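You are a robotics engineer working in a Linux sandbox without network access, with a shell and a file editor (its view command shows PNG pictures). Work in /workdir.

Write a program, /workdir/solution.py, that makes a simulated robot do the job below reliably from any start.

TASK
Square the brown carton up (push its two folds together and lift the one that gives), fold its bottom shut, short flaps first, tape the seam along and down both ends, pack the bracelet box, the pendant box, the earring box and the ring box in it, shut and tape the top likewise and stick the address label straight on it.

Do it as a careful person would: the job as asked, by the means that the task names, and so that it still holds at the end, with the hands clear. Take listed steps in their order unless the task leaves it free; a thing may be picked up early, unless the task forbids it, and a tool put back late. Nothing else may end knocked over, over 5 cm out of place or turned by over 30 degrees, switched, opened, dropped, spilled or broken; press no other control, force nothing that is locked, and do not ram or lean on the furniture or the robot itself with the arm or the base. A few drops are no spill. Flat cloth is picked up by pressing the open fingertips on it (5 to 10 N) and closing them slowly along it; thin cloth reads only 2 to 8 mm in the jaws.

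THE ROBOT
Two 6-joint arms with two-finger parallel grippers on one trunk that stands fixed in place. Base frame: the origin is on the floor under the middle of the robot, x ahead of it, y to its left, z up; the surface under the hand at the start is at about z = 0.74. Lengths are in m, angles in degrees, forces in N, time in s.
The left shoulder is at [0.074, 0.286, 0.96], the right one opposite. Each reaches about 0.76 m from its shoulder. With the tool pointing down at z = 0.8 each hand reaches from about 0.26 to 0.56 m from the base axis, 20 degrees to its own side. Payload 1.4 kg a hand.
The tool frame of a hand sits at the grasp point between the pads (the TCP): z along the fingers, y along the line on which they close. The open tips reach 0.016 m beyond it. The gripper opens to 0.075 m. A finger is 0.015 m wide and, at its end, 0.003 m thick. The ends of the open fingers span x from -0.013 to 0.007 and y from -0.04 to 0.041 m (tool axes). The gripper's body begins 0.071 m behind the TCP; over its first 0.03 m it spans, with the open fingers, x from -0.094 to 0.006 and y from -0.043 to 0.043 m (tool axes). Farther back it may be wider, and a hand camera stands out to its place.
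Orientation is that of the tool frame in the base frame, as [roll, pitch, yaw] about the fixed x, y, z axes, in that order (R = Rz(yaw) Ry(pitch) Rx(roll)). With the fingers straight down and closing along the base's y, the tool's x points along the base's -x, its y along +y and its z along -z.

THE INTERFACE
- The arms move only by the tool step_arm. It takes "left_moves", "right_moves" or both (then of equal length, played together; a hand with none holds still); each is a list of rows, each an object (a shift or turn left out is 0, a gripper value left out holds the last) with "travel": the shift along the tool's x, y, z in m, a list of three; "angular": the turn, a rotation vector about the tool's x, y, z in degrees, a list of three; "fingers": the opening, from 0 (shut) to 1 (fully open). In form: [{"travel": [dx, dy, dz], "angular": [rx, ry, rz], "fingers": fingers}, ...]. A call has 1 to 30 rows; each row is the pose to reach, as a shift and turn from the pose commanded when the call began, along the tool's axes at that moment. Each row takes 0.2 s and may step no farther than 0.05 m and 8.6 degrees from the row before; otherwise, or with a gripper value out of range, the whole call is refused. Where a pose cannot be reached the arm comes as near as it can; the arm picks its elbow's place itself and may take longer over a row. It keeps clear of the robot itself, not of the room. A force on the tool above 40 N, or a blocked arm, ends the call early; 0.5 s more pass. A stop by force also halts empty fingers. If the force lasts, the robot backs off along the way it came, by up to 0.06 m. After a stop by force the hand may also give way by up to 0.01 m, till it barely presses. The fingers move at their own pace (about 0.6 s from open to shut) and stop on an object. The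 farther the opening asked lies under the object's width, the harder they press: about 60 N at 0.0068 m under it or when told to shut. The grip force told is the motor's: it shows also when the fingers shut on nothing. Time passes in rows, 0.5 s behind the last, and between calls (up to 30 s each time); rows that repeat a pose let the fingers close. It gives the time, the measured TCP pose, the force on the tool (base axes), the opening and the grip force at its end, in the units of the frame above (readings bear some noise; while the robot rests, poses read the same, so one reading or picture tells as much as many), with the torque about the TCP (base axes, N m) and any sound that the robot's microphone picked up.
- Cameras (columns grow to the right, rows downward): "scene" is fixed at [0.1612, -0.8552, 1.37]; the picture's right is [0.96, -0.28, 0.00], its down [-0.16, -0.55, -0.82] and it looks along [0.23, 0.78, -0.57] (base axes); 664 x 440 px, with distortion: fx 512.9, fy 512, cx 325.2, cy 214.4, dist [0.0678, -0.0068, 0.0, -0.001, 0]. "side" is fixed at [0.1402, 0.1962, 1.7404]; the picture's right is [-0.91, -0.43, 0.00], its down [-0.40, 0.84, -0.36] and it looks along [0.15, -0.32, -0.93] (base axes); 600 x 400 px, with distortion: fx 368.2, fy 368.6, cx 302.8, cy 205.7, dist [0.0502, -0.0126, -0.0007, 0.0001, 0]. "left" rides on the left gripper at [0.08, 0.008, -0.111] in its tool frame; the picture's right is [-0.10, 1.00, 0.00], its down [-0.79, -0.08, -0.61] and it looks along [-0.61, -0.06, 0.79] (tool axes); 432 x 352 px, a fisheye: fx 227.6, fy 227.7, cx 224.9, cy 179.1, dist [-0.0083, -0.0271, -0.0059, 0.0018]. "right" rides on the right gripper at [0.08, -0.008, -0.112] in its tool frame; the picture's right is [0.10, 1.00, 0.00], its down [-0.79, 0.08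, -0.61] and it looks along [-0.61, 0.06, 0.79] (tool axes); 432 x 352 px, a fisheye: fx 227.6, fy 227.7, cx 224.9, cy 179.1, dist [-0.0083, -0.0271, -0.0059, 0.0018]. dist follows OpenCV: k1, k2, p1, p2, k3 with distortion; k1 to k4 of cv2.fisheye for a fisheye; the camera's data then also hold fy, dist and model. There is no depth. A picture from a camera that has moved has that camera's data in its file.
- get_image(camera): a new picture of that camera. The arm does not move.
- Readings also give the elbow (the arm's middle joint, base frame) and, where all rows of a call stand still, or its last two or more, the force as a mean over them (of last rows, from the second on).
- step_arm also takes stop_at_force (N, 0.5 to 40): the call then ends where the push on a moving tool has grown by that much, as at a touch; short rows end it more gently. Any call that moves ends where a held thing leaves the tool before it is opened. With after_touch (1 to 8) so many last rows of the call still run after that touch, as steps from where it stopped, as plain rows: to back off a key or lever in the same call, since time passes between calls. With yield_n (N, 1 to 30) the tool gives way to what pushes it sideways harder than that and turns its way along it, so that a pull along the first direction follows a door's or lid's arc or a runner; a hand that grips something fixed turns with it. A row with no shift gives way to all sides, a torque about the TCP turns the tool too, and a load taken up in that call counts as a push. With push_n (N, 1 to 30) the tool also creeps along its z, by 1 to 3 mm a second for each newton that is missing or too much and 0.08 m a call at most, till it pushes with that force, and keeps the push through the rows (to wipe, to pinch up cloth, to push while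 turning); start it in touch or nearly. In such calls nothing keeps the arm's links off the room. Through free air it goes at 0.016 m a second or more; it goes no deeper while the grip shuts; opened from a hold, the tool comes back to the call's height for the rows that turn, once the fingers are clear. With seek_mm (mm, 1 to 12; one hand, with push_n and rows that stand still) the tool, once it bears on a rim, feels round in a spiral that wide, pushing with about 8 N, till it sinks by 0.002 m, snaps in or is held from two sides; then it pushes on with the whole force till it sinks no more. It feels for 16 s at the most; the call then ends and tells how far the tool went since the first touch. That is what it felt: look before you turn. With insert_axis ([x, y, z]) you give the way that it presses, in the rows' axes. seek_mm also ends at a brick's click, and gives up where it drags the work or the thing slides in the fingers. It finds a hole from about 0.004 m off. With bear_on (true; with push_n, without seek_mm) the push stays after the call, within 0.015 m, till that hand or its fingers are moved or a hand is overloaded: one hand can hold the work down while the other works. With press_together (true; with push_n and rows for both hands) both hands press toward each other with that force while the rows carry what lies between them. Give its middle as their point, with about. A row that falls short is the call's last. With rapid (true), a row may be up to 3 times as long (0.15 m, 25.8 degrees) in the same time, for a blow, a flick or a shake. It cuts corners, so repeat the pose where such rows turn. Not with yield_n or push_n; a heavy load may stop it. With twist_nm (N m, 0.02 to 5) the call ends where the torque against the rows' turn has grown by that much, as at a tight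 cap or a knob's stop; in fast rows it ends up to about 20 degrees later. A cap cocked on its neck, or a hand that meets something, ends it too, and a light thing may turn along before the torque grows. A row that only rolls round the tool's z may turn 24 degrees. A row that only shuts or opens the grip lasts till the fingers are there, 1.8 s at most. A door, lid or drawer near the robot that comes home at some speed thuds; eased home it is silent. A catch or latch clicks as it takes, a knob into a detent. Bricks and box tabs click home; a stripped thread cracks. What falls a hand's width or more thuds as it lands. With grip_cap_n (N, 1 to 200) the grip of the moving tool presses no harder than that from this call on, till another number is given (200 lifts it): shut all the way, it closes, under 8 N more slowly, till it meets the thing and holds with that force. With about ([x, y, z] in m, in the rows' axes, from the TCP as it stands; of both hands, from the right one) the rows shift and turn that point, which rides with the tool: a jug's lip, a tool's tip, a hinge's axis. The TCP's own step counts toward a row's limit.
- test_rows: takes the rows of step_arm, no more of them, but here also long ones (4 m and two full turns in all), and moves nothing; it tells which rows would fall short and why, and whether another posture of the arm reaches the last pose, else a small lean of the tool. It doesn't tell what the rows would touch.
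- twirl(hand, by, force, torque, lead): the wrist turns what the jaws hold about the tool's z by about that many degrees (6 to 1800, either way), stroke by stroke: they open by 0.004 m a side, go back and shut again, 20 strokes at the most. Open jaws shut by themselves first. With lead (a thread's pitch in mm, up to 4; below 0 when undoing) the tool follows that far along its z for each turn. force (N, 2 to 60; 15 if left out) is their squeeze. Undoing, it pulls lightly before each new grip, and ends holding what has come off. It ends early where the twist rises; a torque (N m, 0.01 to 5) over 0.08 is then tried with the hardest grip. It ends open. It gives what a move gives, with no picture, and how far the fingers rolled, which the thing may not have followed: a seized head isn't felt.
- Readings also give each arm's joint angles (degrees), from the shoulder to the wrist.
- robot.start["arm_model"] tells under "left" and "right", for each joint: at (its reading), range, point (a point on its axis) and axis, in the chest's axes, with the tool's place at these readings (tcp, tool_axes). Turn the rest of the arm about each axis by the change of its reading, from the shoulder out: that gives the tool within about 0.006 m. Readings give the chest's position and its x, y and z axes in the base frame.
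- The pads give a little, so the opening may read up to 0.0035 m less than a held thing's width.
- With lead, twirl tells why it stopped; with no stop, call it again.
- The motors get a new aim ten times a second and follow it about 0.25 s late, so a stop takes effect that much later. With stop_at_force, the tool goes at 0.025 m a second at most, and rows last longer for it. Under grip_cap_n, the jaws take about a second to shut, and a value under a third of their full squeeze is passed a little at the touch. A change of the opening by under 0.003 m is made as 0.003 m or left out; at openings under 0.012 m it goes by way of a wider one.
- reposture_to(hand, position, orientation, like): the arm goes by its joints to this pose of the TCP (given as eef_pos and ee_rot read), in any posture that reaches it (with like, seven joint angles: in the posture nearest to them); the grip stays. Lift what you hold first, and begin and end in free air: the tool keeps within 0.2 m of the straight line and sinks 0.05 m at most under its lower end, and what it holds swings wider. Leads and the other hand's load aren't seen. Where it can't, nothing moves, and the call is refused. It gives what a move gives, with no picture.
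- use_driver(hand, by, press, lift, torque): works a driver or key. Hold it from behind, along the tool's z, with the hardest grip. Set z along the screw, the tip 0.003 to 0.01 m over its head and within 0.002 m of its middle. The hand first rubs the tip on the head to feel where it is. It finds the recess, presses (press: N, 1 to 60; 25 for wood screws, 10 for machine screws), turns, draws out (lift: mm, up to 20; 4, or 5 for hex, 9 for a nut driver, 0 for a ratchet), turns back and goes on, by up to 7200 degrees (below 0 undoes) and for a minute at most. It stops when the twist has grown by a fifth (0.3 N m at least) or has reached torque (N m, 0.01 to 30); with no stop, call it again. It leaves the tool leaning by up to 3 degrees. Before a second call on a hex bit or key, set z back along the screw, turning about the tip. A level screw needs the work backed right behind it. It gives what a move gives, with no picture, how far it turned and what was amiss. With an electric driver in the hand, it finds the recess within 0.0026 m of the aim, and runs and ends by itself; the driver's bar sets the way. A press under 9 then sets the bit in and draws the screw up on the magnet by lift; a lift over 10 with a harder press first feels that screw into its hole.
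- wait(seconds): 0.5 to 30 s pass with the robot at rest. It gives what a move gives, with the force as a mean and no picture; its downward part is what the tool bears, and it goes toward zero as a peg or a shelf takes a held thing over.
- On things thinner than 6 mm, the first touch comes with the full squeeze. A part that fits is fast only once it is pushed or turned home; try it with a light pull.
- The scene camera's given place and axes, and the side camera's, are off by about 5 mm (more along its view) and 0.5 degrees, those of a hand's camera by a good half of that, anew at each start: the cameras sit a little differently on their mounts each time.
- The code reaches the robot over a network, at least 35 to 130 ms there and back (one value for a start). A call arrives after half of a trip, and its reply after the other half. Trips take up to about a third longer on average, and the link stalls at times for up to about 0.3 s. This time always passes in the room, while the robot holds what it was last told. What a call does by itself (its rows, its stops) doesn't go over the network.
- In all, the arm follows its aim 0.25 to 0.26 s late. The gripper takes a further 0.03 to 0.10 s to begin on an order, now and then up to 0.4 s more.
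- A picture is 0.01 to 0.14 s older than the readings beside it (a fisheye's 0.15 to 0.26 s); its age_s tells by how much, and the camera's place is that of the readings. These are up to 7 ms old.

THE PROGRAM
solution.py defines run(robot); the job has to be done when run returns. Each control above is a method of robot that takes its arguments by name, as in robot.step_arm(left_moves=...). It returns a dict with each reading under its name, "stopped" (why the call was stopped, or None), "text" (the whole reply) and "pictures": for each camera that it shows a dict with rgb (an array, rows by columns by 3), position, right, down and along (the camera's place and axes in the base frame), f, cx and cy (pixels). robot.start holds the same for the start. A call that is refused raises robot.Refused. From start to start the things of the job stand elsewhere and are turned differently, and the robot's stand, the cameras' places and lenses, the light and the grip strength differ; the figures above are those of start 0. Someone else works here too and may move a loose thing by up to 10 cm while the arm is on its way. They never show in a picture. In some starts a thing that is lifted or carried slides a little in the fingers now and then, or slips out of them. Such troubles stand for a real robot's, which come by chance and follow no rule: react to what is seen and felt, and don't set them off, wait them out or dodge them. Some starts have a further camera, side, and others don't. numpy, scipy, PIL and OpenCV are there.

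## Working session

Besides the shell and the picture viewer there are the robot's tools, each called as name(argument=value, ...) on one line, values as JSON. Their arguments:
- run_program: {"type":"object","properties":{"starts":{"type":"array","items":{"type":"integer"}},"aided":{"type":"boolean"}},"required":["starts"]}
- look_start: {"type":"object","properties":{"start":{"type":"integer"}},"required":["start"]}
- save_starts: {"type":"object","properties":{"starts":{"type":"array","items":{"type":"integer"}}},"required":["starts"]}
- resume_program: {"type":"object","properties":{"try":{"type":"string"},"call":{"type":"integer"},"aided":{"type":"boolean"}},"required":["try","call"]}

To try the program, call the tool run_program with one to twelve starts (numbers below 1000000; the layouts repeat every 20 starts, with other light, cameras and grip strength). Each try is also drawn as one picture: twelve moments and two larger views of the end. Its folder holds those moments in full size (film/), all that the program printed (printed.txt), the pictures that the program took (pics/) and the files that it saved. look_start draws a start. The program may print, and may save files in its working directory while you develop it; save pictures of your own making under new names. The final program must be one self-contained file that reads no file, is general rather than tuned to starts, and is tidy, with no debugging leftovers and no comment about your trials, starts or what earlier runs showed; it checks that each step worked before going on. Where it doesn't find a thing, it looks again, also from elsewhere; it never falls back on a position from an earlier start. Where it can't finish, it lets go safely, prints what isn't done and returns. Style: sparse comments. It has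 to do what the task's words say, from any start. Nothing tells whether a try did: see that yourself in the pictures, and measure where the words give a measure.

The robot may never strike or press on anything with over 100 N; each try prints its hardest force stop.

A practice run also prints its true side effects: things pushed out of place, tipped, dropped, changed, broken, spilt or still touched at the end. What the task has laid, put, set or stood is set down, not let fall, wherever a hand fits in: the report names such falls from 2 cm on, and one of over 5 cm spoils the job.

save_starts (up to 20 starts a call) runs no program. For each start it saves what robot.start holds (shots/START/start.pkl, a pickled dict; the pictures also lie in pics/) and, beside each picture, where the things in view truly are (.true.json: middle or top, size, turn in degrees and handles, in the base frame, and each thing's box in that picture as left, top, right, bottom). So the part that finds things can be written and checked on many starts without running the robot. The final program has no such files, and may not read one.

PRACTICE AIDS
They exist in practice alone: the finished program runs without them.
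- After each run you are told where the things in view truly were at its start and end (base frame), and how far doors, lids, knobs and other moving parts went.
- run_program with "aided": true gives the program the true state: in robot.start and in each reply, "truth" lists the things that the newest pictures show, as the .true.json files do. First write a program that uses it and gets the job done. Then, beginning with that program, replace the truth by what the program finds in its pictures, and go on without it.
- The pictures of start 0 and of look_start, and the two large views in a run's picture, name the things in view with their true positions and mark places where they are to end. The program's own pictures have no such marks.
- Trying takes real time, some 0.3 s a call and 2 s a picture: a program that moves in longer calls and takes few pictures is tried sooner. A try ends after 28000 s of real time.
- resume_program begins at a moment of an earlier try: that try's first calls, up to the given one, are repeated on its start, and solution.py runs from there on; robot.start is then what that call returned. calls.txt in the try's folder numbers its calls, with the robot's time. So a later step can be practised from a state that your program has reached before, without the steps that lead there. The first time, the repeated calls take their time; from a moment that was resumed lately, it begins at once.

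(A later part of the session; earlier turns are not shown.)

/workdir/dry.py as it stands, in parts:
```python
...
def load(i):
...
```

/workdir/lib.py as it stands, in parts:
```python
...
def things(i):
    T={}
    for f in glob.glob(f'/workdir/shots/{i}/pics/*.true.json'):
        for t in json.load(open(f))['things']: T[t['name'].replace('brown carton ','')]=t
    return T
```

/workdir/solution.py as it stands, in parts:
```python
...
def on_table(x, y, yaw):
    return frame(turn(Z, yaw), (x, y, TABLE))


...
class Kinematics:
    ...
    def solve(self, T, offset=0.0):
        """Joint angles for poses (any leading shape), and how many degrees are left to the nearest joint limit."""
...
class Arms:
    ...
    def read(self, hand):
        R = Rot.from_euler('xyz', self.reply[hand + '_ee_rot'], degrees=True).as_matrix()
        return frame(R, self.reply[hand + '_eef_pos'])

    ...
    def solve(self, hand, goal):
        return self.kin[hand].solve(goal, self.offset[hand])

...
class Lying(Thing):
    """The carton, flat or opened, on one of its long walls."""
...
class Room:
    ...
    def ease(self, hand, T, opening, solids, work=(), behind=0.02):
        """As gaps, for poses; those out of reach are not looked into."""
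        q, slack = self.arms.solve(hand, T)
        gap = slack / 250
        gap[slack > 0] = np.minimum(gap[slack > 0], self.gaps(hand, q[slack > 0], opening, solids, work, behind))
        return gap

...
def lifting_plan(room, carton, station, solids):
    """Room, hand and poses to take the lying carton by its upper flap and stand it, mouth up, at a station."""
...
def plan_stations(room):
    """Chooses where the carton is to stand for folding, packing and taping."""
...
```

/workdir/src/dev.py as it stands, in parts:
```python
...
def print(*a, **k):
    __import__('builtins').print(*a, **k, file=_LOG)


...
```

```bash
cd /workdir && grep -h -E "stand_up" runs/03[68]*/solution.py runs/03[68]*/log.txt runs/071*/log.txt runs/071*/solution.py | grep -v "^def" | cut -c1-200; cat > t.py <<'E'
import sys; sys.argv=['x']; __name__='m'; exec(open('dry.py').read())
room=load(17); plan_stations(room); F=room.things['carton'].T; r=lambda a:np.round(np.array(a)*1e3).astype(int)
for xf,yf,yw in ((0.47,-0.13,-90),(0.45,-0.05,-90),(0.45,-0.17,-90),(0.45,-0.1,-110),(0.45,-0.1,-75)):
  out=[]
  for yaw in (-130,-115,-100,-90,-80,-65,-50):
    g,h,p=lifting_plan(room,Lying(on_table(xf,yf,yw),90),on_table(0.39,-0.15,yaw),[]); out.append(f'{yaw}:{h[0]}{g*1e3:.0f}')
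  print(xf,yf,yw,*out)
g,h,p=lifting_plan(room,Lying(F,90),on_table(0.39,-0.15,-90),[]); print(r(room.ease(h,p,0.03,[])),room.arms.solve(h,p)[0].round()[[0,2,6,-1]])
E
timeout 500 python3 t.py
```

```text
    print('stand_up', hand, round(room, 3), free[i], grips[i][:3, 2:].T)
    stand_up(A,U,HALF[1],(0.41,-0.15,-70),[TABLETOP])
    print('stand_up', hand, round(scores[hand].max(), 3), grips[scores[hand].argmax()][:3, 2:].T)
    stand_up(room,centre_truth(A),HALF[1],(0.40,-0.15,-70)); snap(A)
stand_up left 0.037 0.018316089993339578 [[ 0.6428  0.766   0.    ]
stand_up left 0.02 [[ 0.766   0.6428  0.    ]
stand_up left 0.061 [[-0.5     0.866   0.    ]
    print('stand_up', hand, round(scores[hand].max(), 3), grips[scores[hand].argmax()][:3, 2:].T)
    stand_up(room,U,SHUT,(0.41,-0.15,-245)); H=0.0995; S=see(0.072,0); checkpoint(A,'open')
0.47 -0.13 -90 -130:r-96 -115:r-99 -100:l-95 -90:l-49 -80:l-26 -65:l-19 -50:l-13
0.45 -0.05 -90 -130:r-57 -115:r-65 -100:r-65 -90:r-68 -80:r-79 -65:r-76 -50:r-45
0.45 -0.17 -90 -130:r-124 -115:r-124 -100:l-73 -90:l-36 -80:l-15 -65:l-15 -50:l-15
0.45 -0.1 -110 -130:r-15 -115:r-15 -100:r-29 -90:r-41 -80:r-41 -65:r-78 -50:r-84
0.45 -0.1 -75 -130:r-146 -115:r-148 -100:l-90 -90:l-36 -80:l-15 -65:l-15 -50:l-15
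[-51  -9  20  20  20  20  20  20  20  20   9  20 -36] [[  64.   46.  145. -101.  103.  -90.]
 [  56.   31.  126.  -57.   94.  -78.]
 [  48.   23.   88.   10.   77.  -53.]
 [  39.   59.   14.   70.   53.  -39.]]
```

```bash
cd /workdir && cat PARTS mk.sh && wc -l src/*.py dry.py && cat src/base.py src/arms.py
```

```text
base arms vision things seeing room bench survey boxes squaring turning folding taping labelling job
#!/bin/bash
# mk.sh part... : concatenates src parts into solution.py
cd /workdir; : > solution.py
for p in "$@"; do cat src/$p.py >> solution.py; echo >> solution.py; done
python3 -m py_compile solution.py
   179 src/arms.py
   256 src/base.py
   133 src/bench.py
   178 src/boxes.py
    17 src/carton.py
   149 src/dev.py
   139 src/folding.py
   116 src/job.py
    77 src/labelling.py
   160 src/packing.py
   124 src/room.py
   157 src/seeing.py
   154 src/squaring.py
    61 src/survey.py
   162 src/taping.py
   130 src/things.py
   103 src/turning.py
   147 src/vision.py
    25 src/x.py
    19 src/y.py
    82 dry.py
  2568 total
from contextlib import suppress
from copy import copy
from functools import lru_cache

import cv2
import numpy as np
from scipy import ndimage
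from scipy.optimize import least_squares
from scipy.sparse.csgraph import dijkstra
from scipy.spatial.transform import Rotation as Rot

TABLE = 0.74
X, Y, Z = np.eye(3)
HANDS = ('left', 'right')
STIFFNESS = np.array([95.0, 95.0, 95.0, 29.0, 14.0, 13.0])
PLAY = np.array([0.15, 0.1, 0.0, 0.2, 0.3, 0.35])
DRAG = np.array([[0.5, 0.97, 0.87, 0.93, 0.9, 0.85], [0.45, 1.25, 1.17, 1.0, 0.87, 0.75]])


class Failed(Exception):
    pass


def require(condition, trouble):
    if not condition:
        raise Failed(trouble)


def vec(*a):
    return np.array(a, float)


def unit(v):
    return np.asarray(v, float) / np.linalg.norm(v)


def turn(axis, deg):
    return cv2.Rodrigues(unit(axis) * np.radians(deg))[0]


def rotvec(R):
    return Rot.from_matrix(R).as_rotvec(degrees=True)


def wrap(a, period=360.0):
    return (a + period / 2) % period - period / 2


def frame(R=np.eye(3), p=(0, 0, 0)):
    T = np.eye(4)
    T[:3, :3], T[:3, 3] = R, p
    return T


def inv(T):
    return frame(T[:3, :3].T, -T[:3, :3].T @ T[:3, 3])


def at(T, pts):
    return np.asarray(pts, float) @ T[:3, :3].T + T[:3, 3]


def shifted(T, d):
    return frame(T[:3, :3], T[:3, 3] + d)


def tool(p, z, x):
    """Tool pose with the fingers along z and the camera side towards x."""
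    z = unit(z)
    x = unit(np.asarray(x, float) - z * np.dot(x, z))
    return frame(np.column_stack([x, np.cross(z, x), z]), p)


def blend(A, B, s):
    w = Rot.from_matrix(A[:3, :3].T @ B[:3, :3]).as_rotvec()
    return frame(A[:3, :3] @ Rot.from_rotvec(w * s).as_matrix(), A[:3, 3] + s * (B[:3, 3] - A[:3, 3]))


def apart(A, B):
    return np.linalg.norm(A[:3, 3] - B[:3, 3]), np.linalg.norm(rotvec(A[:3, :3].T @ B[:3, :3]))


def close(A, B, metres, degrees):
    return (apart(A, B) < vec(metres, degrees)).all()


def on_table(x, y, yaw):
    return frame(turn(Z, yaw), (x, y, TABLE))


def yaw_of(T):
    return np.degrees(np.arctan2(T[1, 0], T[0, 0]))


def fingertip(S, p, z, x):
    """As tool, in the axes of S, for the ends of the fingers."""
    T = S @ tool(p, z, x)
    return shifted(T, -0.016 * T[:3, 2])


def carried(T, pts):
    return pts @ np.swapaxes(T[..., :3, :3], -1, -2) + T[..., None, :3, 3]


def block(x, y, z):
    return np.array([(a, b, c) for a in x for b in y for c in z], float)


def cuboid(size):
    return block(*np.outer(size, (-0.5, 0.5)))


def skin(pieces, step=0.02):
    """Points along the edges of convex pieces with eight corners."""
    pts = []
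    for piece in pieces:
        for i, p in enumerate(piece):
            for j in (i ^ 1, i ^ 2, i ^ 4):
                if i < j:
                    pts += list(np.linspace(p, piece[j], 2 + int(np.linalg.norm(piece[j] - p) / step)))
    pts = np.array(pts)
    return pts[np.unique(np.round(pts / (0.5 * step)), axis=0, return_index=True)[1]]


def solid(T, *size):
    return inv(T), vec(*size) / 2


def around(T, pts):
    """The block in the axes of T that holds some points given in them."""
    return solid(T @ frame(p=(pts.min(0) + pts.max(0)) / 2), *np.ptp(pts, axis=0))


def gap_to(pts, solids, most=0.06):
    """Signed distance, up to most, from points (any leading shape) to the nearest of some blocks."""
    flat = pts.reshape(-1, 3)
    gap, columns = np.full(len(flat), most), np.ascontiguousarray(flat.T)
    for T, half in solids:
        middle, reach = inv(T)[:3, 3], half @ np.abs(T[:3, :3]) + most
        near = np.flatnonzero(np.abs(columns[2] - middle[2]) < reach[2])
        for i in (1, 0):
            near = near[np.abs(columns[i, near] - middle[i]) < reach[i]]
        d = np.abs(T[:3, :3] @ columns[:, near] + T[:3, 3:]) - half[:, None]
        gap[near] = np.minimum(gap[near], np.sqrt((np.maximum(d, 0) ** 2).sum(0)) + np.minimum(d.max(0), 0))
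    return gap.reshape(pts.shape[:-1])


class Kinematics:
    JOINTS = [0, 1, 3, 4, 5, 6]

    def __init__(self, model, chest):
        pick = lambda key: np.array(model[key], float)[self.JOINTS]
        self.q0, self.limits = pick('at'), pick('range')
        self.points = pick('point') + chest
        self.axes = np.array([unit(a) for a in pick('axis')])
        axes = Rot.from_matrix(np.array(model['tool_axes']).T).as_matrix()
        self.tcp = frame(axes, np.array(model['tcp']) + chest)
        self.cross = [np.cross(np.eye(3), a) for a in self.axes]
        level = vec(0, 0, 90, 0, 90, 0)
        p, T = self.joint_places(level), self.forward(level)
        self.shoulder, self.upper, self.fore, self.neck = p[1] - p[0], p[2, 2] - p[1, 2], p[3] - p[2], p[4, 0] - p[3, 0]
        self.hand = (T[:3, 3] - p[3] - self.neck * X) @ T[:3, :3]

    def chain(self, q):
        T, links = np.eye(4), []
        for K, p, a in zip(self.cross, self.points, np.radians(q - self.q0)):
            R = np.eye(3) + np.sin(a) * K + (1 - np.cos(a)) * K @ K
            T = T @ frame(R, p - R @ p)
            links.append(T)
        return links

    def forward(self, q):
        return self.chain(q)[-1] @ self.tcp

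    def joint_places(self, q):
        return np.array([at(L, p) for L, p in zip(self.chain(q), self.points)])

    def jacobian(self, q):
        links = self.chain(q)
        T = links[-1] @ self.tcp
        axes = np.array([L[:3, :3] @ a for L, a in zip(links, self.axes)])
        points = np.array([at(L, p) for L, p in zip(links, self.points)])
        return T, np.vstack([np.cross(axes, T[:3, 3] - points).T, axes.T])

    def posed(self, q):
        """Tool poses, and the places of shoulder, elbow, wrist bend and wrist, for joint angles of any leading shape."""
        q, side = np.radians(q)[..., None], self.axes[0, 2]
        bearing, lean, yaw, roll = side * q[..., 0, :], q[..., 1, :], side * (np.pi / 2 - q[..., 4, :]), side * q[..., 5, :]
        fore = lean + q[..., 2, :] - np.pi / 2
        pitch = fore + q[..., 3, :]
        out = X * np.cos(bearing) + Y * np.sin(bearing)
        along = lambda t: out * np.cos(t) - Z * np.sin(t)
        over = lambda t: along(t - np.pi / 2)
        shoulder = self.points[0] + out * self.shoulder[0] + Z * self.shoulder[2]
        elbow = shoulder + self.upper * over(lean)
        bend = elbow + self.fore[0] * along(fore) + self.fore[2] * over(fore)
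        wrist = bend + self.neck * along(pitch)
        z = along(pitch) * np.cos(yaw) + np.cross(Z, out) * np.sin(yaw)
        x = -over(pitch) * np.cos(roll) - np.cross(z, over(pitch)) * np.sin(roll)
        T = np.zeros(z.shape[:-1] + (4, 4))
        T[..., :3, :], T[..., 3, 3] = np.stack([x, np.cross(z, x), z, wrist + self.hand[0] * x + self.hand[2] * z], -1), 1
        links = [shoulder, elbow, bend - self.fore[0] * along(fore), bend, wrist, wrist + 0.05 * over(pitch)]
        return T, np.stack(links, -2)

    def solve(self, T, offset=0.0):
        """Joint angles for poses (any leading shape), and how many degrees are left to the nearest joint limit."""
        x, z = T[..., :3, 0], T[..., :3, 2]
        wrist = T[..., :3, 3] - self.hand[0] * x - self.hand[2] * z - self.points[0]
        bearing = np.arctan2(wrist[..., 1], wrist[..., 0])
        c, s = np.cos(bearing), np.sin(bearing)
        out, across = c * z[..., 0] + s * z[..., 1], c * z[..., 1] - s * z[..., 0]
        pitch, yaw = np.arctan2(-z[..., 2], out), np.arcsin(np.clip(across, -1, 1))
        up = np.stack([c * np.sin(pitch), s * np.sin(pitch), np.cos(pitch)], -1)
        roll = np.arctan2((T[..., :3, 1] * up).sum(-1), -(x * up).sum(-1))
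        r = np.hypot(wrist[..., 0], wrist[..., 1]) - self.neck * np.cos(pitch) - self.shoulder[0]
        h = wrist[..., 2] + self.neck * np.sin(pitch) - self.shoulder[2]
        a, b = self.upper, np.hypot(self.fore[0], self.fore[2])
        stretch = (r * r + h * h - a * a - b * b) / (2 * a * b)
        bend = np.arccos(np.clip(stretch, -1, 1))
        lean = np.arctan2(r, h) - np.arctan2(b * np.sin(bend), a + b * np.cos(bend))
        elbow = bend + np.arctan2(self.fore[2], self.fore[0])
        side = self.axes[0, 2]
        q = np.degrees(np.stack([side * bearing, lean, elbow, pitch - lean - elbow + np.pi / 2,
                                 np.pi / 2 - side * yaw, side * roll], -1))
        room = np.minimum(q - offset - self.limits[:, 0], self.limits[:, 1] - q + offset).min(-1)
        return q, np.minimum(room, (0.96 - stretch) * 100)


class View:
    """One picture with its camera model; T is the camera's pose (right, down, along)."""

    def __init__(self, pic):
        self.rgb = np.ascontiguousarray(pic['rgb'])
        R = np.column_stack([pic['right'], pic['down'], pic['along']])
        self.T = frame(Rot.from_matrix(R).as_matrix(), pic['position'])
        self.f = vec(pic['f'], pic.get('fy', pic['f']))
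        self.c = vec(pic['cx'], pic['cy'])
        self.dist = np.array(pic.get('dist', np.zeros(5)), float)
        self.fisheye = pic.get('model') == 'fisheye'
        self.tints, self.doubt = {}, 1.5

    def project(self, pts, T=None):
        p = at(inv(self.T if T is None else T), pts)
        k = self.dist
        if self.fisheye:
            r = np.maximum(np.hypot(p[..., 0], p[..., 1]), 1e-9)
            t = np.minimum(np.arctan2(r, p[..., 2]), 1.35)
            s = t * t
            xy = p[..., :2] * (t * (1 + s * (k[0] + s * (k[1] + s * (k[2] + s * k[3])))) / r)[..., None]
        else:
            x, y = (p[..., i] / np.maximum(p[..., 2], 1e-3) for i in (0, 1))
            s = np.minimum(x * x + y * y, 2.0)
            g = 1 + s * (k[0] + s * (k[1] + s * k[4]))
            xy = np.stack([x * g + 2 * k[2] * x * y + k[3] * (s + 2 * x * x),
                           y * g + 2 * k[3] * x * y + k[2] * (s + 2 * y * y)], -1)
        return xy * self.f + self.c
class Arms:
    """Moves the hands by true poses, making up for the joints' offsets, friction and softness."""

    def __init__(self, robot):
        self.robot, self.reply = robot, robot.start
        start = robot.start
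        self.kin = {h: Kinematics(start['arm_model'][h], vec(*start['chest position'])) for h in HANDS}
        self.offset = {h: np.zeros(6) for h in HANDS}
        self.mount = {h: inv(self.read(h)) @ View(start['pictures'][h]).T for h in HANDS}
        self.fixed = {c: View(p).T for c, p in start['pictures'].items() if c not in HANDS}
        self.given = {**self.mount, **self.fixed}
        self.drag = {h: DRAG.copy() for h in HANDS}
        self.heading = {h: np.zeros(6) for h in HANDS}
        self.load = dict.fromkeys(HANDS, (0.0, Z))
        self.sent, self.aim, self.push, self.trim, self.heard = {}, {}, {}, {}, []
        for hand in HANDS:
            self.rest(hand)

    def rest(self, hand):
        self.sent[hand] = self.read(hand)
        self.aim[hand] = self.joints(hand)
        self.push[hand] = np.zeros(6)
        self.trim[hand] = np.zeros(6)

    def read(self, hand):
        R = Rot.from_euler('xyz', self.reply[hand + '_ee_rot'], degrees=True).as_matrix()
        return frame(R, self.reply[hand + '_eef_pos'])

    def motors(self, hand):
        return np.array(self.reply[hand + '_joint angles'])[Kinematics.JOINTS]

    def joints(self, hand):
        return self.motors(hand) + self.offset[hand] - PLAY * self.heading[hand]

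    def pose(self, hand):
        return self.kin[hand].forward(self.joints(hand))

    def told(self, hand):
        return self.kin[hand].forward(self.aim[hand])

    def width(self, hand):
        return self.reply[hand + '_grip_width']

    def holds(self, hand, thickness):
        return max(0.001, thickness - 0.006) < self.width(hand) < thickness + 0.005

    def look(self, camera):
        view = View(self.robot.get_image(camera=camera)['pictures'][camera])
        view.name, view.readings = camera, {h: (self.joints(h) - self.offset[h], self.width(h)) for h in HANDS}
        return self.placed(view)

    def placed(self, view):
        """The view with its camera and the arms where the present calibration puts them."""
        view.hands = {h: (q + self.offset[h], opening) for h, (q, opening) in view.readings.items()}
        name = view.name
        view.T = self.kin[name].forward(view.hands[name][0]) @ self.mount[name] if name in HANDS else self.fixed[name]
        return view

    def resync(self, hand):
        """Makes the commanded pose known again after a stop; the hand has to be in free air."""
        T = self.read(hand)
        self.reply = self.robot.reposture_to(hand=hand, position=self.reply[hand + '_eef_pos'],
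                                             orientation=self.reply[hand + '_ee_rot'], like=self.reply[hand + '_joint angles'])
        self.rest(hand)
        self.sent[hand] = T

    def wait(self, seconds=0.5):
        self.reply = self.robot.wait(seconds=seconds)

    def solve(self, hand, goal):
        return self.kin[hand].solve(goal, self.offset[hand])

    def commands(self, hand, path, push):
        """For each point of a joint path: the point, the joints' headings and the pose to ask of the motors."""
        kin, heading, reached, out = self.kin[hand], self.heading[hand], self.joints(hand), []
        for i, q in enumerate(path):
            moving = np.abs(q - reached) > 0.15
            heading, reached = np.where(moving, np.sign(q - reached), heading), np.where(moving, q, reached)
            self.trim[hand] = self.trim[hand] * np.exp(-np.abs(q - (path[i - 1] if i else self.aim[hand])).max() / 25)
            wrench = self.push[hand] + (push - self.push[hand]) * (i + 1) / len(path)
            T, J = kin.jacobian(q)
            weight, centre = self.load[hand]
            wrench = wrench + weight * np.r_[Z, np.cross(T[:3, :3] @ centre, Z)]
            motor = q - self.offset[hand] + self.trim[hand] + np.degrees(J.T @ wrench / STIFFNESS)
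            motor += heading * (PLAY + np.where(heading > 0, *self.drag[hand]))
            out.append((q, heading, kin.forward(np.clip(motor, kin.limits[:, 0] + 0.5, kin.limits[:, 1] - 0.5))))
        self.push[hand] = push
        return out

    def play(self, paths, fingers=None, push=None, **options):
        """Runs lists of joint angles, one a row, while the force or wrench that a hand exerts changes to push."""
        n = max(len(p) for p in paths.values())
        push = {h: np.r_[push[h], 0, 0, 0][:6] if push and h in push else self.push[h] for h in paths}
        plan = {h: self.commands(h, p + p[-1:] * (n - len(p)), push[h]) for h, p in paths.items()}
        rows, last = [], dict(self.sent)
        for i in range(n):
            parts = 1 + int(max(max(apart(last[h], plan[h][i][2]) / vec(0.048, 8.2)) for h in paths))
            rows += [{h: (*plan[h][i][:2], blend(last[h], plan[h][i][2], (k + 1) / parts)) for h in paths}
                     for k in range(parts)]
            last = {h: plan[h][i][2] for h in paths}
        while rows:
            count = len(rows) if len(rows) <= 30 else min(30, len(rows) - 6)
            count = next((i for i in range(1, count) for h in paths if apart(self.sent[h], rows[i][h][2])[1] > 160), count)
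            now, rows = rows[:count], rows[count:]
            moves = {}
            for hand in paths:
                steps = [inv(self.sent[hand]) @ row[hand][2] for row in now]
                moves[hand + '_moves'] = [{'travel': D[:3, 3].tolist(), 'angular': rotvec(D[:3, :3]).tolist()}
                                          for D in steps]
                if fingers and hand in fingers:
                    moves[hand + '_moves'][0]['fingers'] = float(np.clip(fingers[hand] / 0.075, 0, 1))
            self.reply = self.robot.step_arm(**moves, **options)
            self.heard += [line for line in self.reply['text'].splitlines() if line.startswith('heard')]
            for hand in paths:
                self.aim[hand], self.heading[hand], self.sent[hand] = now[-1][hand]
            stop = self.reply['stopped'] or next((k for k in self.reply if 'out of reach' in k), None)
            if stop:
                for hand in paths:
                    self.rest(hand)
                raise Failed(stop)

    def learn(self, hand, rate=0.25):
        """Refines the joints' friction from where a move through free air has ended."""
        error = np.clip((self.aim[hand] - self.joints(hand)) * self.heading[hand], -0.6, 0.6)
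        self.drag[hand] += rate * error * np.array([self.heading[hand] > 0, self.heading[hand] < 0])

    def correct(self, *hands):
        """Carries what the last move through free air fell short by into the following moves."""
        for hand in hands:
            self.trim[hand] = self.trim[hand] + 0.8 * np.clip(self.aim[hand] - self.joints(hand), -2, 2)

    def settle(self, *hands, within=0.003):
        """Brings hands in free air nearer to where they were told to be."""
        for _ in range(3):
            off = [h for h in hands if apart(self.pose(h), self.told(h))[0] > within]
            if off:
                self.correct(*off)
                self.play({h: [self.aim[h]] * 2 for h in off})

    def go(self, speed=0.2, spin=35.0, fingers=None, hold=0, **options):
        """Moves one or both hands through waypoints, side by side, at speed (m/s) and spin (deg/s)."""
        ways = {h: options.pop(h) for h in HANDS if h in options}
        ways = {h: [self.told(h)] + (list(w) if isinstance(w, list) else [w]) for h, w in ways.items()}
        legs = max(len(w) for w in ways.values()) - 1
        ways = {h: w + w[-1:] * (legs + 1 - len(w)) for h, w in ways.items()}
        cost = [max(max(apart(w[i], w[i + 1]) / vec(speed, spin)) for w in ways.values()) / 0.2 + 1e-6
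                for i in range(legs)]
        ends = np.r_[0, np.cumsum(cost)]
        marks = np.interp(np.linspace(0, ends[-1], int(np.ceil(ends[-1])) + 1)[1:], ends, np.arange(legs + 1))
        index = np.minimum(marks.astype(int), legs - 1)
        paths = {}
        for hand, w in ways.items():
            path, slack = self.solve(hand, np.array([blend(w[i], w[i + 1], s - i) for i, s in zip(index, marks)]))
            require(slack.min() > -3, f'the {hand} arm cannot reach that far')
            paths[hand] = list(path) + [path[-1]] * hold
        if fingers is not None and not isinstance(fingers, dict):
            fingers = dict.fromkeys(ways, fingers)
        self.play(paths, fingers, **options)

    def swing(self, rate=40.0, fingers=None, hold=0, **goals):
        """Moves straight in joint space to joint angles, or through a list of them."""
        paths = {}
        for hand, way in goals.items():
            path = [self.aim[hand]]
            for q in way if isinstance(way, list) else [way]:
                n = 1 + int(np.abs((q - path[-1]) * vec(1.3, 1.3, 1, 1, 1, 0.8)).max() / rate / 0.2)
                path += list(np.linspace(path[-1], q, n + 1)[1:])
            paths[hand] = path[1:] + path[-1:] * hold
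        if fingers is not None and not isinstance(fingers, dict):
            fingers = dict.fromkeys(goals, fingers)
        self.play(paths, fingers)

    def grip(self, hand, opening, most=200):
        self.play({hand: [self.aim[hand]] * (1 if most == 200 else 5)}, {hand: opening}, grip_cap_n=most)

    def press(self, **forces):
        """Changes the downward force (N) of hands that stay where they are."""
        self.play({h: [self.aim[h]] * 3 for h in forces}, push={h: -f * Z for h, f in forces.items()})
```

```bash
cd /workdir && cat src/vision.py src/things.py src/seeing.py
```

```text
def bilinear(image, px):
    m = px.astype(np.float32)
    return cv2.remap(image, m[..., 0], m[..., 1], cv2.INTER_LINEAR, borderMode=cv2.BORDER_CONSTANT, borderValue=np.nan)


def nudge(T, d):
    """T shifted by d[:3] (m) and turned by d[3:] (degrees) about its own origin."""
    return frame(Rot.from_rotvec(d[3:], degrees=True).as_matrix() @ T[:3, :3], T[:3, 3] + d[:3])


def hand_shape(opening):
    """Convex pieces of a hand in its tool frame."""
    pieces = [block((-0.094, 0.007), (-0.045, 0.045), (-0.1, -0.071)),
              block((-0.075, -0.014), (-0.03, 0.03), (-0.21, -0.1)),
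              block((0.068, 0.103), (-0.02, 0.02), (-0.142, -0.105)),
              block((-0.015, 0.07), (-0.012, 0.012), (-0.145, -0.125))]
    for side in (-1, 1):
        y = lambda thick: side * (opening / 2 + vec(0, thick))
        pieces.append(np.vstack([block((-0.006, 0.007), y(0.003), (0.016,)), block((-0.056, 0.007), y(0.028), (-0.05,))]))
        pieces.append(block((-0.094, 0.007), side * (opening / 2 + vec(-0.015, 0.028)), (-0.072, -0.05)))
    return pieces


def silhouette(view, pieces, grow=0):
    mask = np.zeros(view.rgb.shape[:2], np.uint8)
    for piece in pieces:
        s = np.linspace(0, 1, 5)[:, None, None, None]
        pts = (s * piece[:, None] + (1 - s) * piece[None]).reshape(-1, 3)
        local = at(inv(view.T), pts)
        pts = pts[local[:, 2] > 0.25 * np.linalg.norm(local, axis=1)]
        if len(pts) > 2:
            cv2.fillConvexPoly(mask, cv2.convexHull(np.round(view.project(pts)).astype(np.int32)), 1)
    return cv2.dilate(mask, np.ones((2 * grow + 1,) * 2, np.uint8)) > 0


def robot_mask(arms, view):
    """Pixels that the robot hides, or that lie outside a fisheye's circle."""
    pieces = []
    for hand, (q, opening) in view.hands.items():
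        kin = arms.kin[hand]
        if hand == view.name:
            shape = hand_shape(opening)
            pieces += [at(view.T @ inv(arms.mount[hand]), p) for p in shape[:2] + shape[4:]]
            continue
        pieces += [at(kin.forward(q), p) for p in hand_shape(opening)]
        joints = kin.joint_places(q)
        cube = block(*[(-0.042, 0.042)] * 3)
        pieces += [np.vstack([a + cube, b + cube]) for a, b in zip(joints, joints[1:])]
    mask = silhouette(view, pieces, 4)
    if view.fisheye:
        v, u = np.indices(mask.shape)
        mask |= np.hypot((u - view.c[0]) / view.f[0], (v - view.c[1]) / view.f[1]) > 0.97
    return mask


def brownness(arms, view):
    rgb = cv2.GaussianBlur(view.rgb.astype(np.float32), (0, 0), 0.6)
    image = rgb[..., 0] - rgb[..., 2]
    image[robot_mask(arms, view)] = np.nan
    return image


def samples(segments, step=0.006):
    pts, dirs = [], []
    for p, q in np.asarray(segments, float):
        n = max(1, int(np.linalg.norm(q - p) / step))
        pts.append(p + np.outer((np.arange(n) + 0.5) / n, q - p))
        dirs.append(np.tile(unit(q - p), (n, 1)))
    return np.vstack(pts), np.vstack(dirs)


def find_edges(image, px, normals, reach):
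    """Where the image falls most steeply along each normal, and by how much."""
    s = np.arange(-reach - 1, reach + 1.01, 0.5)
    profile = bilinear(image, px[:, None] + normals[:, None] * s[None, :, None])
    fall = np.nan_to_num(profile[:, :-4] - profile[:, 4:])
    k, i = np.clip((fall * (1 - 0.3 * (s[2:-2] / reach) ** 2)).argmax(1), 1, fall.shape[1] - 2), np.arange(len(px))
    a, b, c = fall[i, k - 1], fall[i, k], fall[i, k + 1]
    shift = s[k + 2] + 0.25 * np.clip((a - c) / np.minimum(a - 2 * b + c, -1e-6), -2, 2)
    return px + normals * shift[:, None], b * (a != 0) * (c != 0)


def locate_camera(view, image, pts, dirs, reaches=(30, 20, 12, 7, 4, 3)):
    """Corrects a camera's pose from a known anticlockwise outline; returns it, its information and the share found."""
    d, scale = np.zeros(6), vec(0.02, 0.02, 0.02, 5, 5, 5)
    for reach in reaches:
        px = view.project(pts, nudge(view.T, d))
        t = view.project(pts + 0.001 * dirs, nudge(view.T, d)) - px
        normals = np.column_stack([-t[:, 1], t[:, 0]]) / np.linalg.norm(t, axis=1, keepdims=True)
        found, strength = find_edges(image, px, normals, reach)
        ok = strength > max(3, 0.3 * np.percentile(strength, 80))
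        miss = lambda d: np.r_[((view.project(pts[ok], nudge(view.T, d)) - found[ok]) * normals[ok]).sum(1), 0.5 * d / scale]
        fit = least_squares(miss, d, loss='soft_l1' if reach > 7 else 'cauchy', f_scale=max(reach / 8, 0.5),
                            x_scale=scale, max_nfev=15)
        d = fit.x
    return nudge(view.T, d), fit.jac.T @ fit.jac, np.sum(np.abs(fit.fun[:-6]) < 1) / len(pts)


def flat_outline():
    corners = [(-0.0975, -0.119), (0.2385, -0.119), (0.2385, -0.05), (0.2415, -0.046), (0.2415, 0.046), (0.2385, 0.05),
               (0.2385, 0.119), (-0.0975, 0.119), (-0.0975, 0.05), (-0.1005, 0.044), (-0.1005, -0.044), (-0.0975, -0.05)]
    segments = [((*p, 0), (*q, 0)) for p, q in zip(corners, corners[1:] + corners[:1]) if np.hypot(*np.subtract(p, q)) > 0.02]
    pts, dirs = samples(segments)
    pts[:, 2] = np.interp(pts[:, 0], (-0.1, 0.04), (0.0065, 0.0115))
    return pts, dirs


def twist(A, B):
    return np.r_[A[:3, 3] - B[:3, 3], rotvec(A[:3, :3] @ B[:3, :3].T)]


def calibrate(arms, sightings, flat):
    """Joint offsets, camera places and the flat carton's pose that best explain the cameras' poses relative to it."""
    names = list(HANDS) + list(arms.fixed)
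    spread = np.r_[0.05, 0.05, 10, [0.7, 0.7, 0.7, 3, 3, 3] * 2, [0.002] * 3 + [0.3] * 3, [0.002] * 3 + [0.3] * 3,
                   ([0.005] * 3 + [0.5] * 3) * len(arms.fixed)]
    weights = []
    for name, q, _, information in sightings:
        noise = np.linalg.inv(information) * 2 + np.diag(vec(0.001, 0.001, 0.001, 0.1, 0.1, 0.1) ** 2)
        if name in HANDS:
            T, J = arms.kin[name].jacobian(q)
            J[:3] += np.cross(J[3:].T, T[:3, :3] @ arms.mount[name][:3, 3]).T
            J[:3] *= np.pi / 180
            noise += J @ np.diag(vec(0.1, 0.15, 0.15, 0.3, 0.3, 0.5) ** 2) @ J.T
        weights.append(np.linalg.cholesky(np.linalg.inv(noise)).T)

    def unpack(x):
        x = x * spread
        cameras = {n: nudge(arms.given[n], x[15 + 6 * i:21 + 6 * i]) for i, n in enumerate(names)}
        return on_table(*(x[:3] + (*flat[:2, 3], yaw_of(flat)))), dict(left=x[3:9], right=x[9:15]), cameras

    def miss(x):
        carton, offset, cameras = unpack(x)
        errors = []
        for (name, q, seen, _), W in zip(sightings, weights):
            T = arms.kin[name].forward(q + offset[name]) @ cameras[name] if name in HANDS else cameras[name]
            errors.append(W @ twist(T, carton @ seen))
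        return np.r_[np.concatenate(errors), x]

    rough = least_squares(miss, np.zeros(len(spread)), loss='soft_l1', f_scale=2.0, max_nfev=6)
    fit = least_squares(miss, rough.x, loss='cauchy', f_scale=3.0, max_nfev=20)
    flat, offset, cameras = unpack(fit.x)
    for hand in HANDS:
        arms.aim[hand] = arms.aim[hand] + offset[hand] - arms.offset[hand]
        arms.offset[hand], arms.mount[hand] = offset[hand], cameras[hand]
    arms.fixed = {c: cameras[c] for c in arms.fixed}
    return flat
LONG, WIDE, FLAP, BOARD = 0.2, 0.14, 0.0715, 0.0035
HALF = vec(0.1035, 0.1195, 0.0735)
HIGH, LOW, FLOOR, FEEDER = 0.1675, 0.098, 0.0075, 0.075
BOXES = {'bracelet box': (0.12, 0.042, 0.026), 'pendant box': (0.08, 0.056, 0.03),
         'earring box': (0.066, 0.052, 0.028), 'ring box': (0.05, 0.05, 0.038)}
TINTS = {'carton': lambda u, v, l: np.minimum(2 * u + 0.1, -v) / 0.25,
         'tape gun': lambda u, v, l: (u - 0.15) / 0.3,
         'bracelet box': lambda u, v, l: (-u - 0.7 * np.abs(v)) / 0.2,
         'pendant box': lambda u, v, l: (v - np.maximum(u, 0) - 0.04) / 0.13,
         'earring box': lambda u, v, l: (l - 0.05) / 0.3 * (np.hypot(u, v) < 0.25),
         'ring box': lambda u, v, l: (u + 1.5 * np.minimum(v, 0)) / 0.35,
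         'label': lambda u, v, l: (l + 0.1) / 0.4 * (np.hypot(u, v) < 0.25),
         'table': lambda u, v, l: np.minimum(2 - np.hypot(u, v) / 0.09, 5 - np.abs(l + 0.2) / 0.1)}


def plates(skew=90.0, mouth=(0, 0, 0, 0), foot=(0, 0, 0, 0)):
    """Pose and size of each wall and its two flaps, seen from the wall that lies on the table; the mouth is towards -y."""
    parts, corner = [], vec(-LONG / 2, 0, BOARD)
    for k in range(4):
        length, half = ((LONG, 0.048), (WIDE, 0.044))[k % 2]
        R = turn(Y, -(skew * (k % 2) + 180 * (k // 2)))
        wall = frame(R, corner + R @ vec(length / 2, 0, -BOARD / 2))
        corner = corner + R[:, 0] * length
        parts.append((wall, vec(length, 2 * half, BOARD)))
        for side, folds in ((-1, mouth), (1, foot)):
            crease = frame(turn(X, side * folds[k]), (0, side * half, 0))
            parts.append((wall @ crease @ frame(p=(0, side * FLAP / 2, 0)), vec(length - 0.005, FLAP, BOARD)))
    return parts


class Thing:
    """Something made of blocks (pose, size), whose shape may depend on settings that are known to within spread."""
    spread, turns = (), range(-60, 61, 15)

    def __init__(self, name, T, settings=()):
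        self.name, self.T, self.settings = name, T, vec(*settings)

    def moved(self, T, settings=None):
        thing = copy(self)
        thing.T, thing.settings = T, self.settings if settings is None else vec(*settings)
        return thing

    def corners(self):
        return np.vstack([at(P, cuboid(size)) for P, size in self.shape(*self.settings)])

    def extent(self):
        """Corners of the blocks that the arms have to keep off."""
        corners = np.vstack([self.corners(), (0, 0, 0)])
        return [block(*zip(corners.min(0), corners.max(0)))]

    def bulk(self):
        return [around(self.T, piece) for piece in self.extent()]


class Lying(Thing):
    """The carton, flat or opened, on one of its long walls."""
    spread = (10,)

    def __init__(self, T, skew, taped=False):
        super().__init__('carton', T, [skew])
        self.taped = taped

    def shape(self, skew):
        return plates(skew, foot=[90 * self.taped] * 4)


class Standing(Thing):
    """The carton, mouth up, on its open lower flaps (HIGH) or on its taped bottom (LOW)."""
    spread = (3, 4, 4, 4, 4)

    def __init__(self, T, height, folds=(0, 0, 0, 0)):
        super().__init__('carton', T, [90, *folds])
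        self.height = height

    def shape(self, skew, *folds):
        middle = vec(0, 0, BOARD) + turn(Y, -skew) @ X * WIDE / 2
        upright = frame(turn(X, -90), (0, 0, self.height - 0.048)) @ frame(p=-middle)
        return [(upright @ P, size) for P, size in plates(skew, folds, [90 * (self.height == LOW)] * 4)]

    @property
    def mouth(self):
        return self.T @ frame(p=self.height * Z)

    @property
    def folds(self):
        return self.settings[1:]

    def folded(self, angles):
        return self.moved(self.T, [self.settings[0]] + [angles.get(k, a) for k, a in enumerate(self.folds)])


class Box(Thing):
    turns = range(-90, 90, 15)

    def __init__(self, name, T, size):
        super().__init__(name, T)
        self.size = vec(*size)

    def shape(self):
        shown = 0.002 if self.name == 'earring box' else self.size[2]  # its sides look like the table
        return [(frame(p=(0, 0, self.size[2] - shown / 2)), vec(*self.size[:2], shown))]


class Gun(Thing):
    turns = range(-180, 180, 15)

    def shape(self):
        roll = [(frame(turn(Z, a), (0.033, 0.0075, 0.029)), vec(0.109, 0.0292, 0.048)) for a in range(0, 180, 30)]
        handle = frame(p=(-0.093, -0.018, 0.029)), vec(0.12, 0.022, 0.03)
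        return roll + [handle]

    def extent(self):
        return [block((-0.153, -0.02), (-0.03, -0.006), (0.012, 0.046)), block((-0.018, 0.084), (-0.045, 0.06), (0, 0.058)),
                block((0.084, 0.154), (-0.063, -0.015), (0, 0.058))]


class Label(Thing):
    """Its x runs from the end that hangs over the feeder to the end that sticks on it."""

    def __init__(self, T, height):
        super().__init__('label', T)
        self.height = height

    def shape(self):
        return [(frame(p=(0, 0, self.height - 0.0005)), vec(0.1, 0.06, 0.001))]


class Feeder(Thing):
    def shape(self):
        return [(frame(p=(0.033, 0, FEEDER / 2)), vec(0.118, 0.12, FEEDER))]
GRID = np.stack(np.meshgrid(np.arange(0.1, 0.76, 0.01), np.arange(-0.66, 0.42, 0.01), TABLE, indexing='ij'), -1)[:, :, 0]


def pixels(image, px):
    """Nearest pixels; those outside the picture count as hidden."""
    u, v = (np.clip(np.round(px[..., i]), 0, image.shape[1 - i] - 1).astype(int) for i in (0, 1))
    return image[v, u]


def colours(view, hidden, table):
    """Redness, blueness and lightness of each pixel against the table's, and the table's colour in this picture."""
    r, g, b = np.log(cv2.GaussianBlur(view.rgb.astype(np.float32), (0, 0), 0.7) + 8).transpose(2, 0, 1)
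    image = np.dstack([r - g, b - g, g])
    image[hidden] = image[[0, -1]] = image[:, [0, -1]] = np.nan
    seen = pixels(image, view.project(GRID[18:50, 14:92].reshape(-1, 3)))
    for _ in range(4):
        alike = seen[np.hypot(*(seen - table)[:, :2].T) < 0.09]
        if len(alike) > 60:
            table = np.median(alike, axis=0)
    return image - table.astype(np.float32), table


def tint(view, name):
    """How much (0 to 1) each pixel has the colour of the named thing; NaN where the robot is in the way."""
    if name not in view.tints:
        view.tints[name] = np.clip(TINTS[name](*view.colours.transpose(2, 0, 1)), 0, 1).astype(np.float32)
    return view.tints[name]


def tint_at(views, name, pts):
    """The mean tint, over views and the last axis of some points; hidden ones count for little."""
    values = np.concatenate([pixels(tint(view, name), view.project(pts)) for view in views], -1)
    return np.nansum(values, -1) / (np.isfinite(values).sum(-1) + 0.2 * pts.shape[-2])


def hits(eye, pts, solids):
    """Whether the rays from eye through some points meet any of some blocks."""
    met = np.zeros(pts.shape[:-1], bool)
    for T, half in solids:
        origin, ray = at(T, eye), (pts - eye) @ T[:3, :3].T + 1e-12
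        a, b = (-half - origin) / ray, (half - origin) / ray
        met |= np.minimum(a, b).max(-1).clip(0) < np.maximum(a, b).min(-1)
    return met


class Outline:
    """Points along the edges of a thing's blocks."""

    def __init__(self, thing, inset=0.0):
        parts, rows = thing.shape(*thing.settings), []
        step = np.clip(np.ptp(thing.corners(), axis=0).max() / 25, 0.004, 0.01)
        for i, (_, size) in enumerate(parts):
            for axis in np.flatnonzero(size > step):
                ticks, n = [(-0.5, 0.5)] * 3, int(size[axis] / step)
                ticks[axis] = (np.arange(n) + 0.5) / n - 0.5
                rows += [(i, axis, *p) for p in block(*ticks) * np.maximum(size - 2 * inset, 0)]
        rows = np.array(rows)
        self.owner, self.axis, self.local = rows[:, 0].astype(int), rows[:, 1].astype(int), rows[:, 2:]

    def placed(self, thing):
        """The points, their edges' directions and the blocks, for the thing as it lies."""
        parts = [(thing.T @ P, size) for P, size in thing.shape(*thing.settings)]
        poses = np.array([P for P, _ in parts])
        pts = carried(poses[self.owner], self.local[:, None])[:, 0]
        return pts, poses[self.owner, :3, self.axis], [solid(P, *size) for P, size in parts]


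def inside_points(thing):
    pts = Outline(thing, 0.007).placed(thing.moved(np.eye(4)))[0]
    pts = pts[np.unique(np.round(pts / (0.012, 0.012, 0.06)), axis=0, return_index=True)[1]]
    return pts[np.random.default_rng(0).permutation(len(pts))[:40]]


def contour(view, pts, dirs, solids, others):
    """Which edge points lie on the silhouette, clear of other things, and their outward normals in the picture."""
    eye = view.T[:3, 3]
    aside = np.cross(pts - eye, dirs)
    aside /= np.linalg.norm(aside, axis=1, keepdims=True) + 1e-12
    inside = hits(eye, pts + aside * vec(-0.006, -0.0008, 0.0008, 0.006)[:, None, None], solids).astype(int)
    outward = vec(1, 1, -1, -1) @ inside / 2
    keep = np.flatnonzero(np.abs(outward) == 1)
    keep = keep[~hits(eye, pts[keep], [(T, half + 0.004) for T, half in others])]
    px = view.project(pts[keep])
    along = view.project(pts[keep] + 0.001 * dirs[keep]) - px
    normals = along[:, ::-1] * (-1, 1) / (np.linalg.norm(along, axis=1, keepdims=True) + 1e-12)
    out = view.project(pts[keep] + 0.001 * (outward[:, None] * aside)[keep]) - px
    return keep, normals * np.sign((normals * out).sum(1, keepdims=True))


def fit(thing, views, others, pivot=None):
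    """The thing shifted and turned in the xy plane of pivot, and set, so that its silhouettes match the pictures.

    It is given the share of its edges that were found, how much of its colour shows, and a doubt (m) about its place."""
    pivot = thing.T if pivot is None else pivot
    outline, spread = Outline(thing), vec(0.03, 0.03, 20, *thing.spread)
    n = len(spread)

    def varied(x):
        d = x[:n] * spread
        return thing.moved(pivot @ frame(turn(Z, d[2]), (d[0], d[1], 0)) @ inv(pivot) @ thing.T, thing.settings + d[3:])

    x = np.zeros(n + 2 * len(views))
    for reach in (0.022, 0.014, 0.008, 0.005, 0.004):
        pts, dirs, solids = outline.placed(varied(x))
        nudged = np.array([outline.placed(varied(x + 0.02 * e))[0] for e in np.eye(n, len(x))])
        rows = [np.zeros((0, len(x) + 3))]
        for j, view in enumerate(views):
            keep, normals = contour(view, pts, dirs, solids, others)
            image, px = tint(view, thing.name), view.project(pts[keep])
            shown = np.isfinite([pixels(image, px + s * normals) for s in (-4, 0, 4)]).all(0)
            if shown.sum() < 6:
                continue
            keep, normals, px = keep[shown], normals[shown], px[shown]
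            scale = view.f[0] / np.median(np.linalg.norm(pts[keep] - view.T[:3, 3], axis=1))
            slack, own = view.doubt * np.hypot(0.001 * scale, 0.003 * view.f[0]), slice(n + 2 * j, n + 2 * j + 2)
            J = np.zeros((len(keep), len(x)))
            J[:, :n], J[:, own] = ((view.project(nudged[:, keep]) - px) * normals).sum(-1).T / 0.02, slack * normals
            px = px + slack * x[own]
            found, strength = find_edges(image, px, normals, max(3, round(reach * scale)))
            noise = max(0.8, 0.001 * scale)
            weight = (strength > 0.18) * min(1, 30 / len(keep))
            rows.append(np.column_stack([J / noise, ((found - px) * normals).sum(1) / noise, weight, strength > 0.18]))
        rows = np.vstack(rows)
        J, (miss, weight, strong), step = rows[:, :-3], rows[:, -3:].T, np.zeros(len(x))
        for width in np.geomspace(500 * reach, max(1.2, 120 * reach), 5):
            weighted = J.T * weight / (1 + ((miss - J @ step) / width) ** 2)
            information = weighted @ J + np.eye(len(x))
            step = np.linalg.solve(information, weighted @ miss - x)
        x = x + step
    found = varied(x)
    found.share = strong @ (np.abs(miss - J @ step) < 2) / (len(miss) + 6) - 0.01 * np.mean(x ** 2)
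    found.colour = tint_at(views, thing.name, at(found.T, inside_points(found)))
    lever = np.ptp(thing.corners(), axis=0).max() / 2
    found.doubt = np.sqrt(np.diag(np.linalg.inv(information))[:3] @ (spread[:3] * (1, 1, np.radians(lever))) ** 2)
    return found


def hunt(thing, views, spots, count=3):
    """The likeliest few poses of a thing, of those at some spots, by its colour there and round it."""
    inner = inside_points(thing)
    low, high = thing.corners().min(0) - 0.014, thing.corners().max(0) + 0.014
    outer = block(*np.linspace(low[:2], high[:2], 5).T, (low[2] + 0.014,))
    outer = outer[((outer[:, :2] == low[:2]) | (outer[:, :2] == high[:2])).any(1)]
    core = tint_at(views, thing.name, spots[:, None] + block((-0.013, 0.013), (-0.013, 0.013), (inner[:, 2].mean(),)))
    spots = spots[core >= 0.6 * core.max()]
    spots = spots[::1 + len(spots) // 500]
    poses = np.array([[frame(turn(Z, yaw_of(thing.T) + a)) for a in thing.turns]] * len(spots))
    poses[..., :3, 3] = spots[:, None]
    poses = poses.reshape(-1, 4, 4)
    scores = tint_at(views, thing.name, carried(poses, inner)) - 0.8 * tint_at(views, thing.name, carried(poses, outer))
    likely = []
    for _ in range(count):
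        T = poses[scores.argmax()]
        likely.append(thing.moved(T))
        near = np.linalg.norm(poses[:, :3, 3] - T[:3, 3], axis=1) < 0.035
        scores[near & (np.abs(poses[:, :3, 0] @ T[:3, 0]) > 0.85)] = -1
    return likely
```

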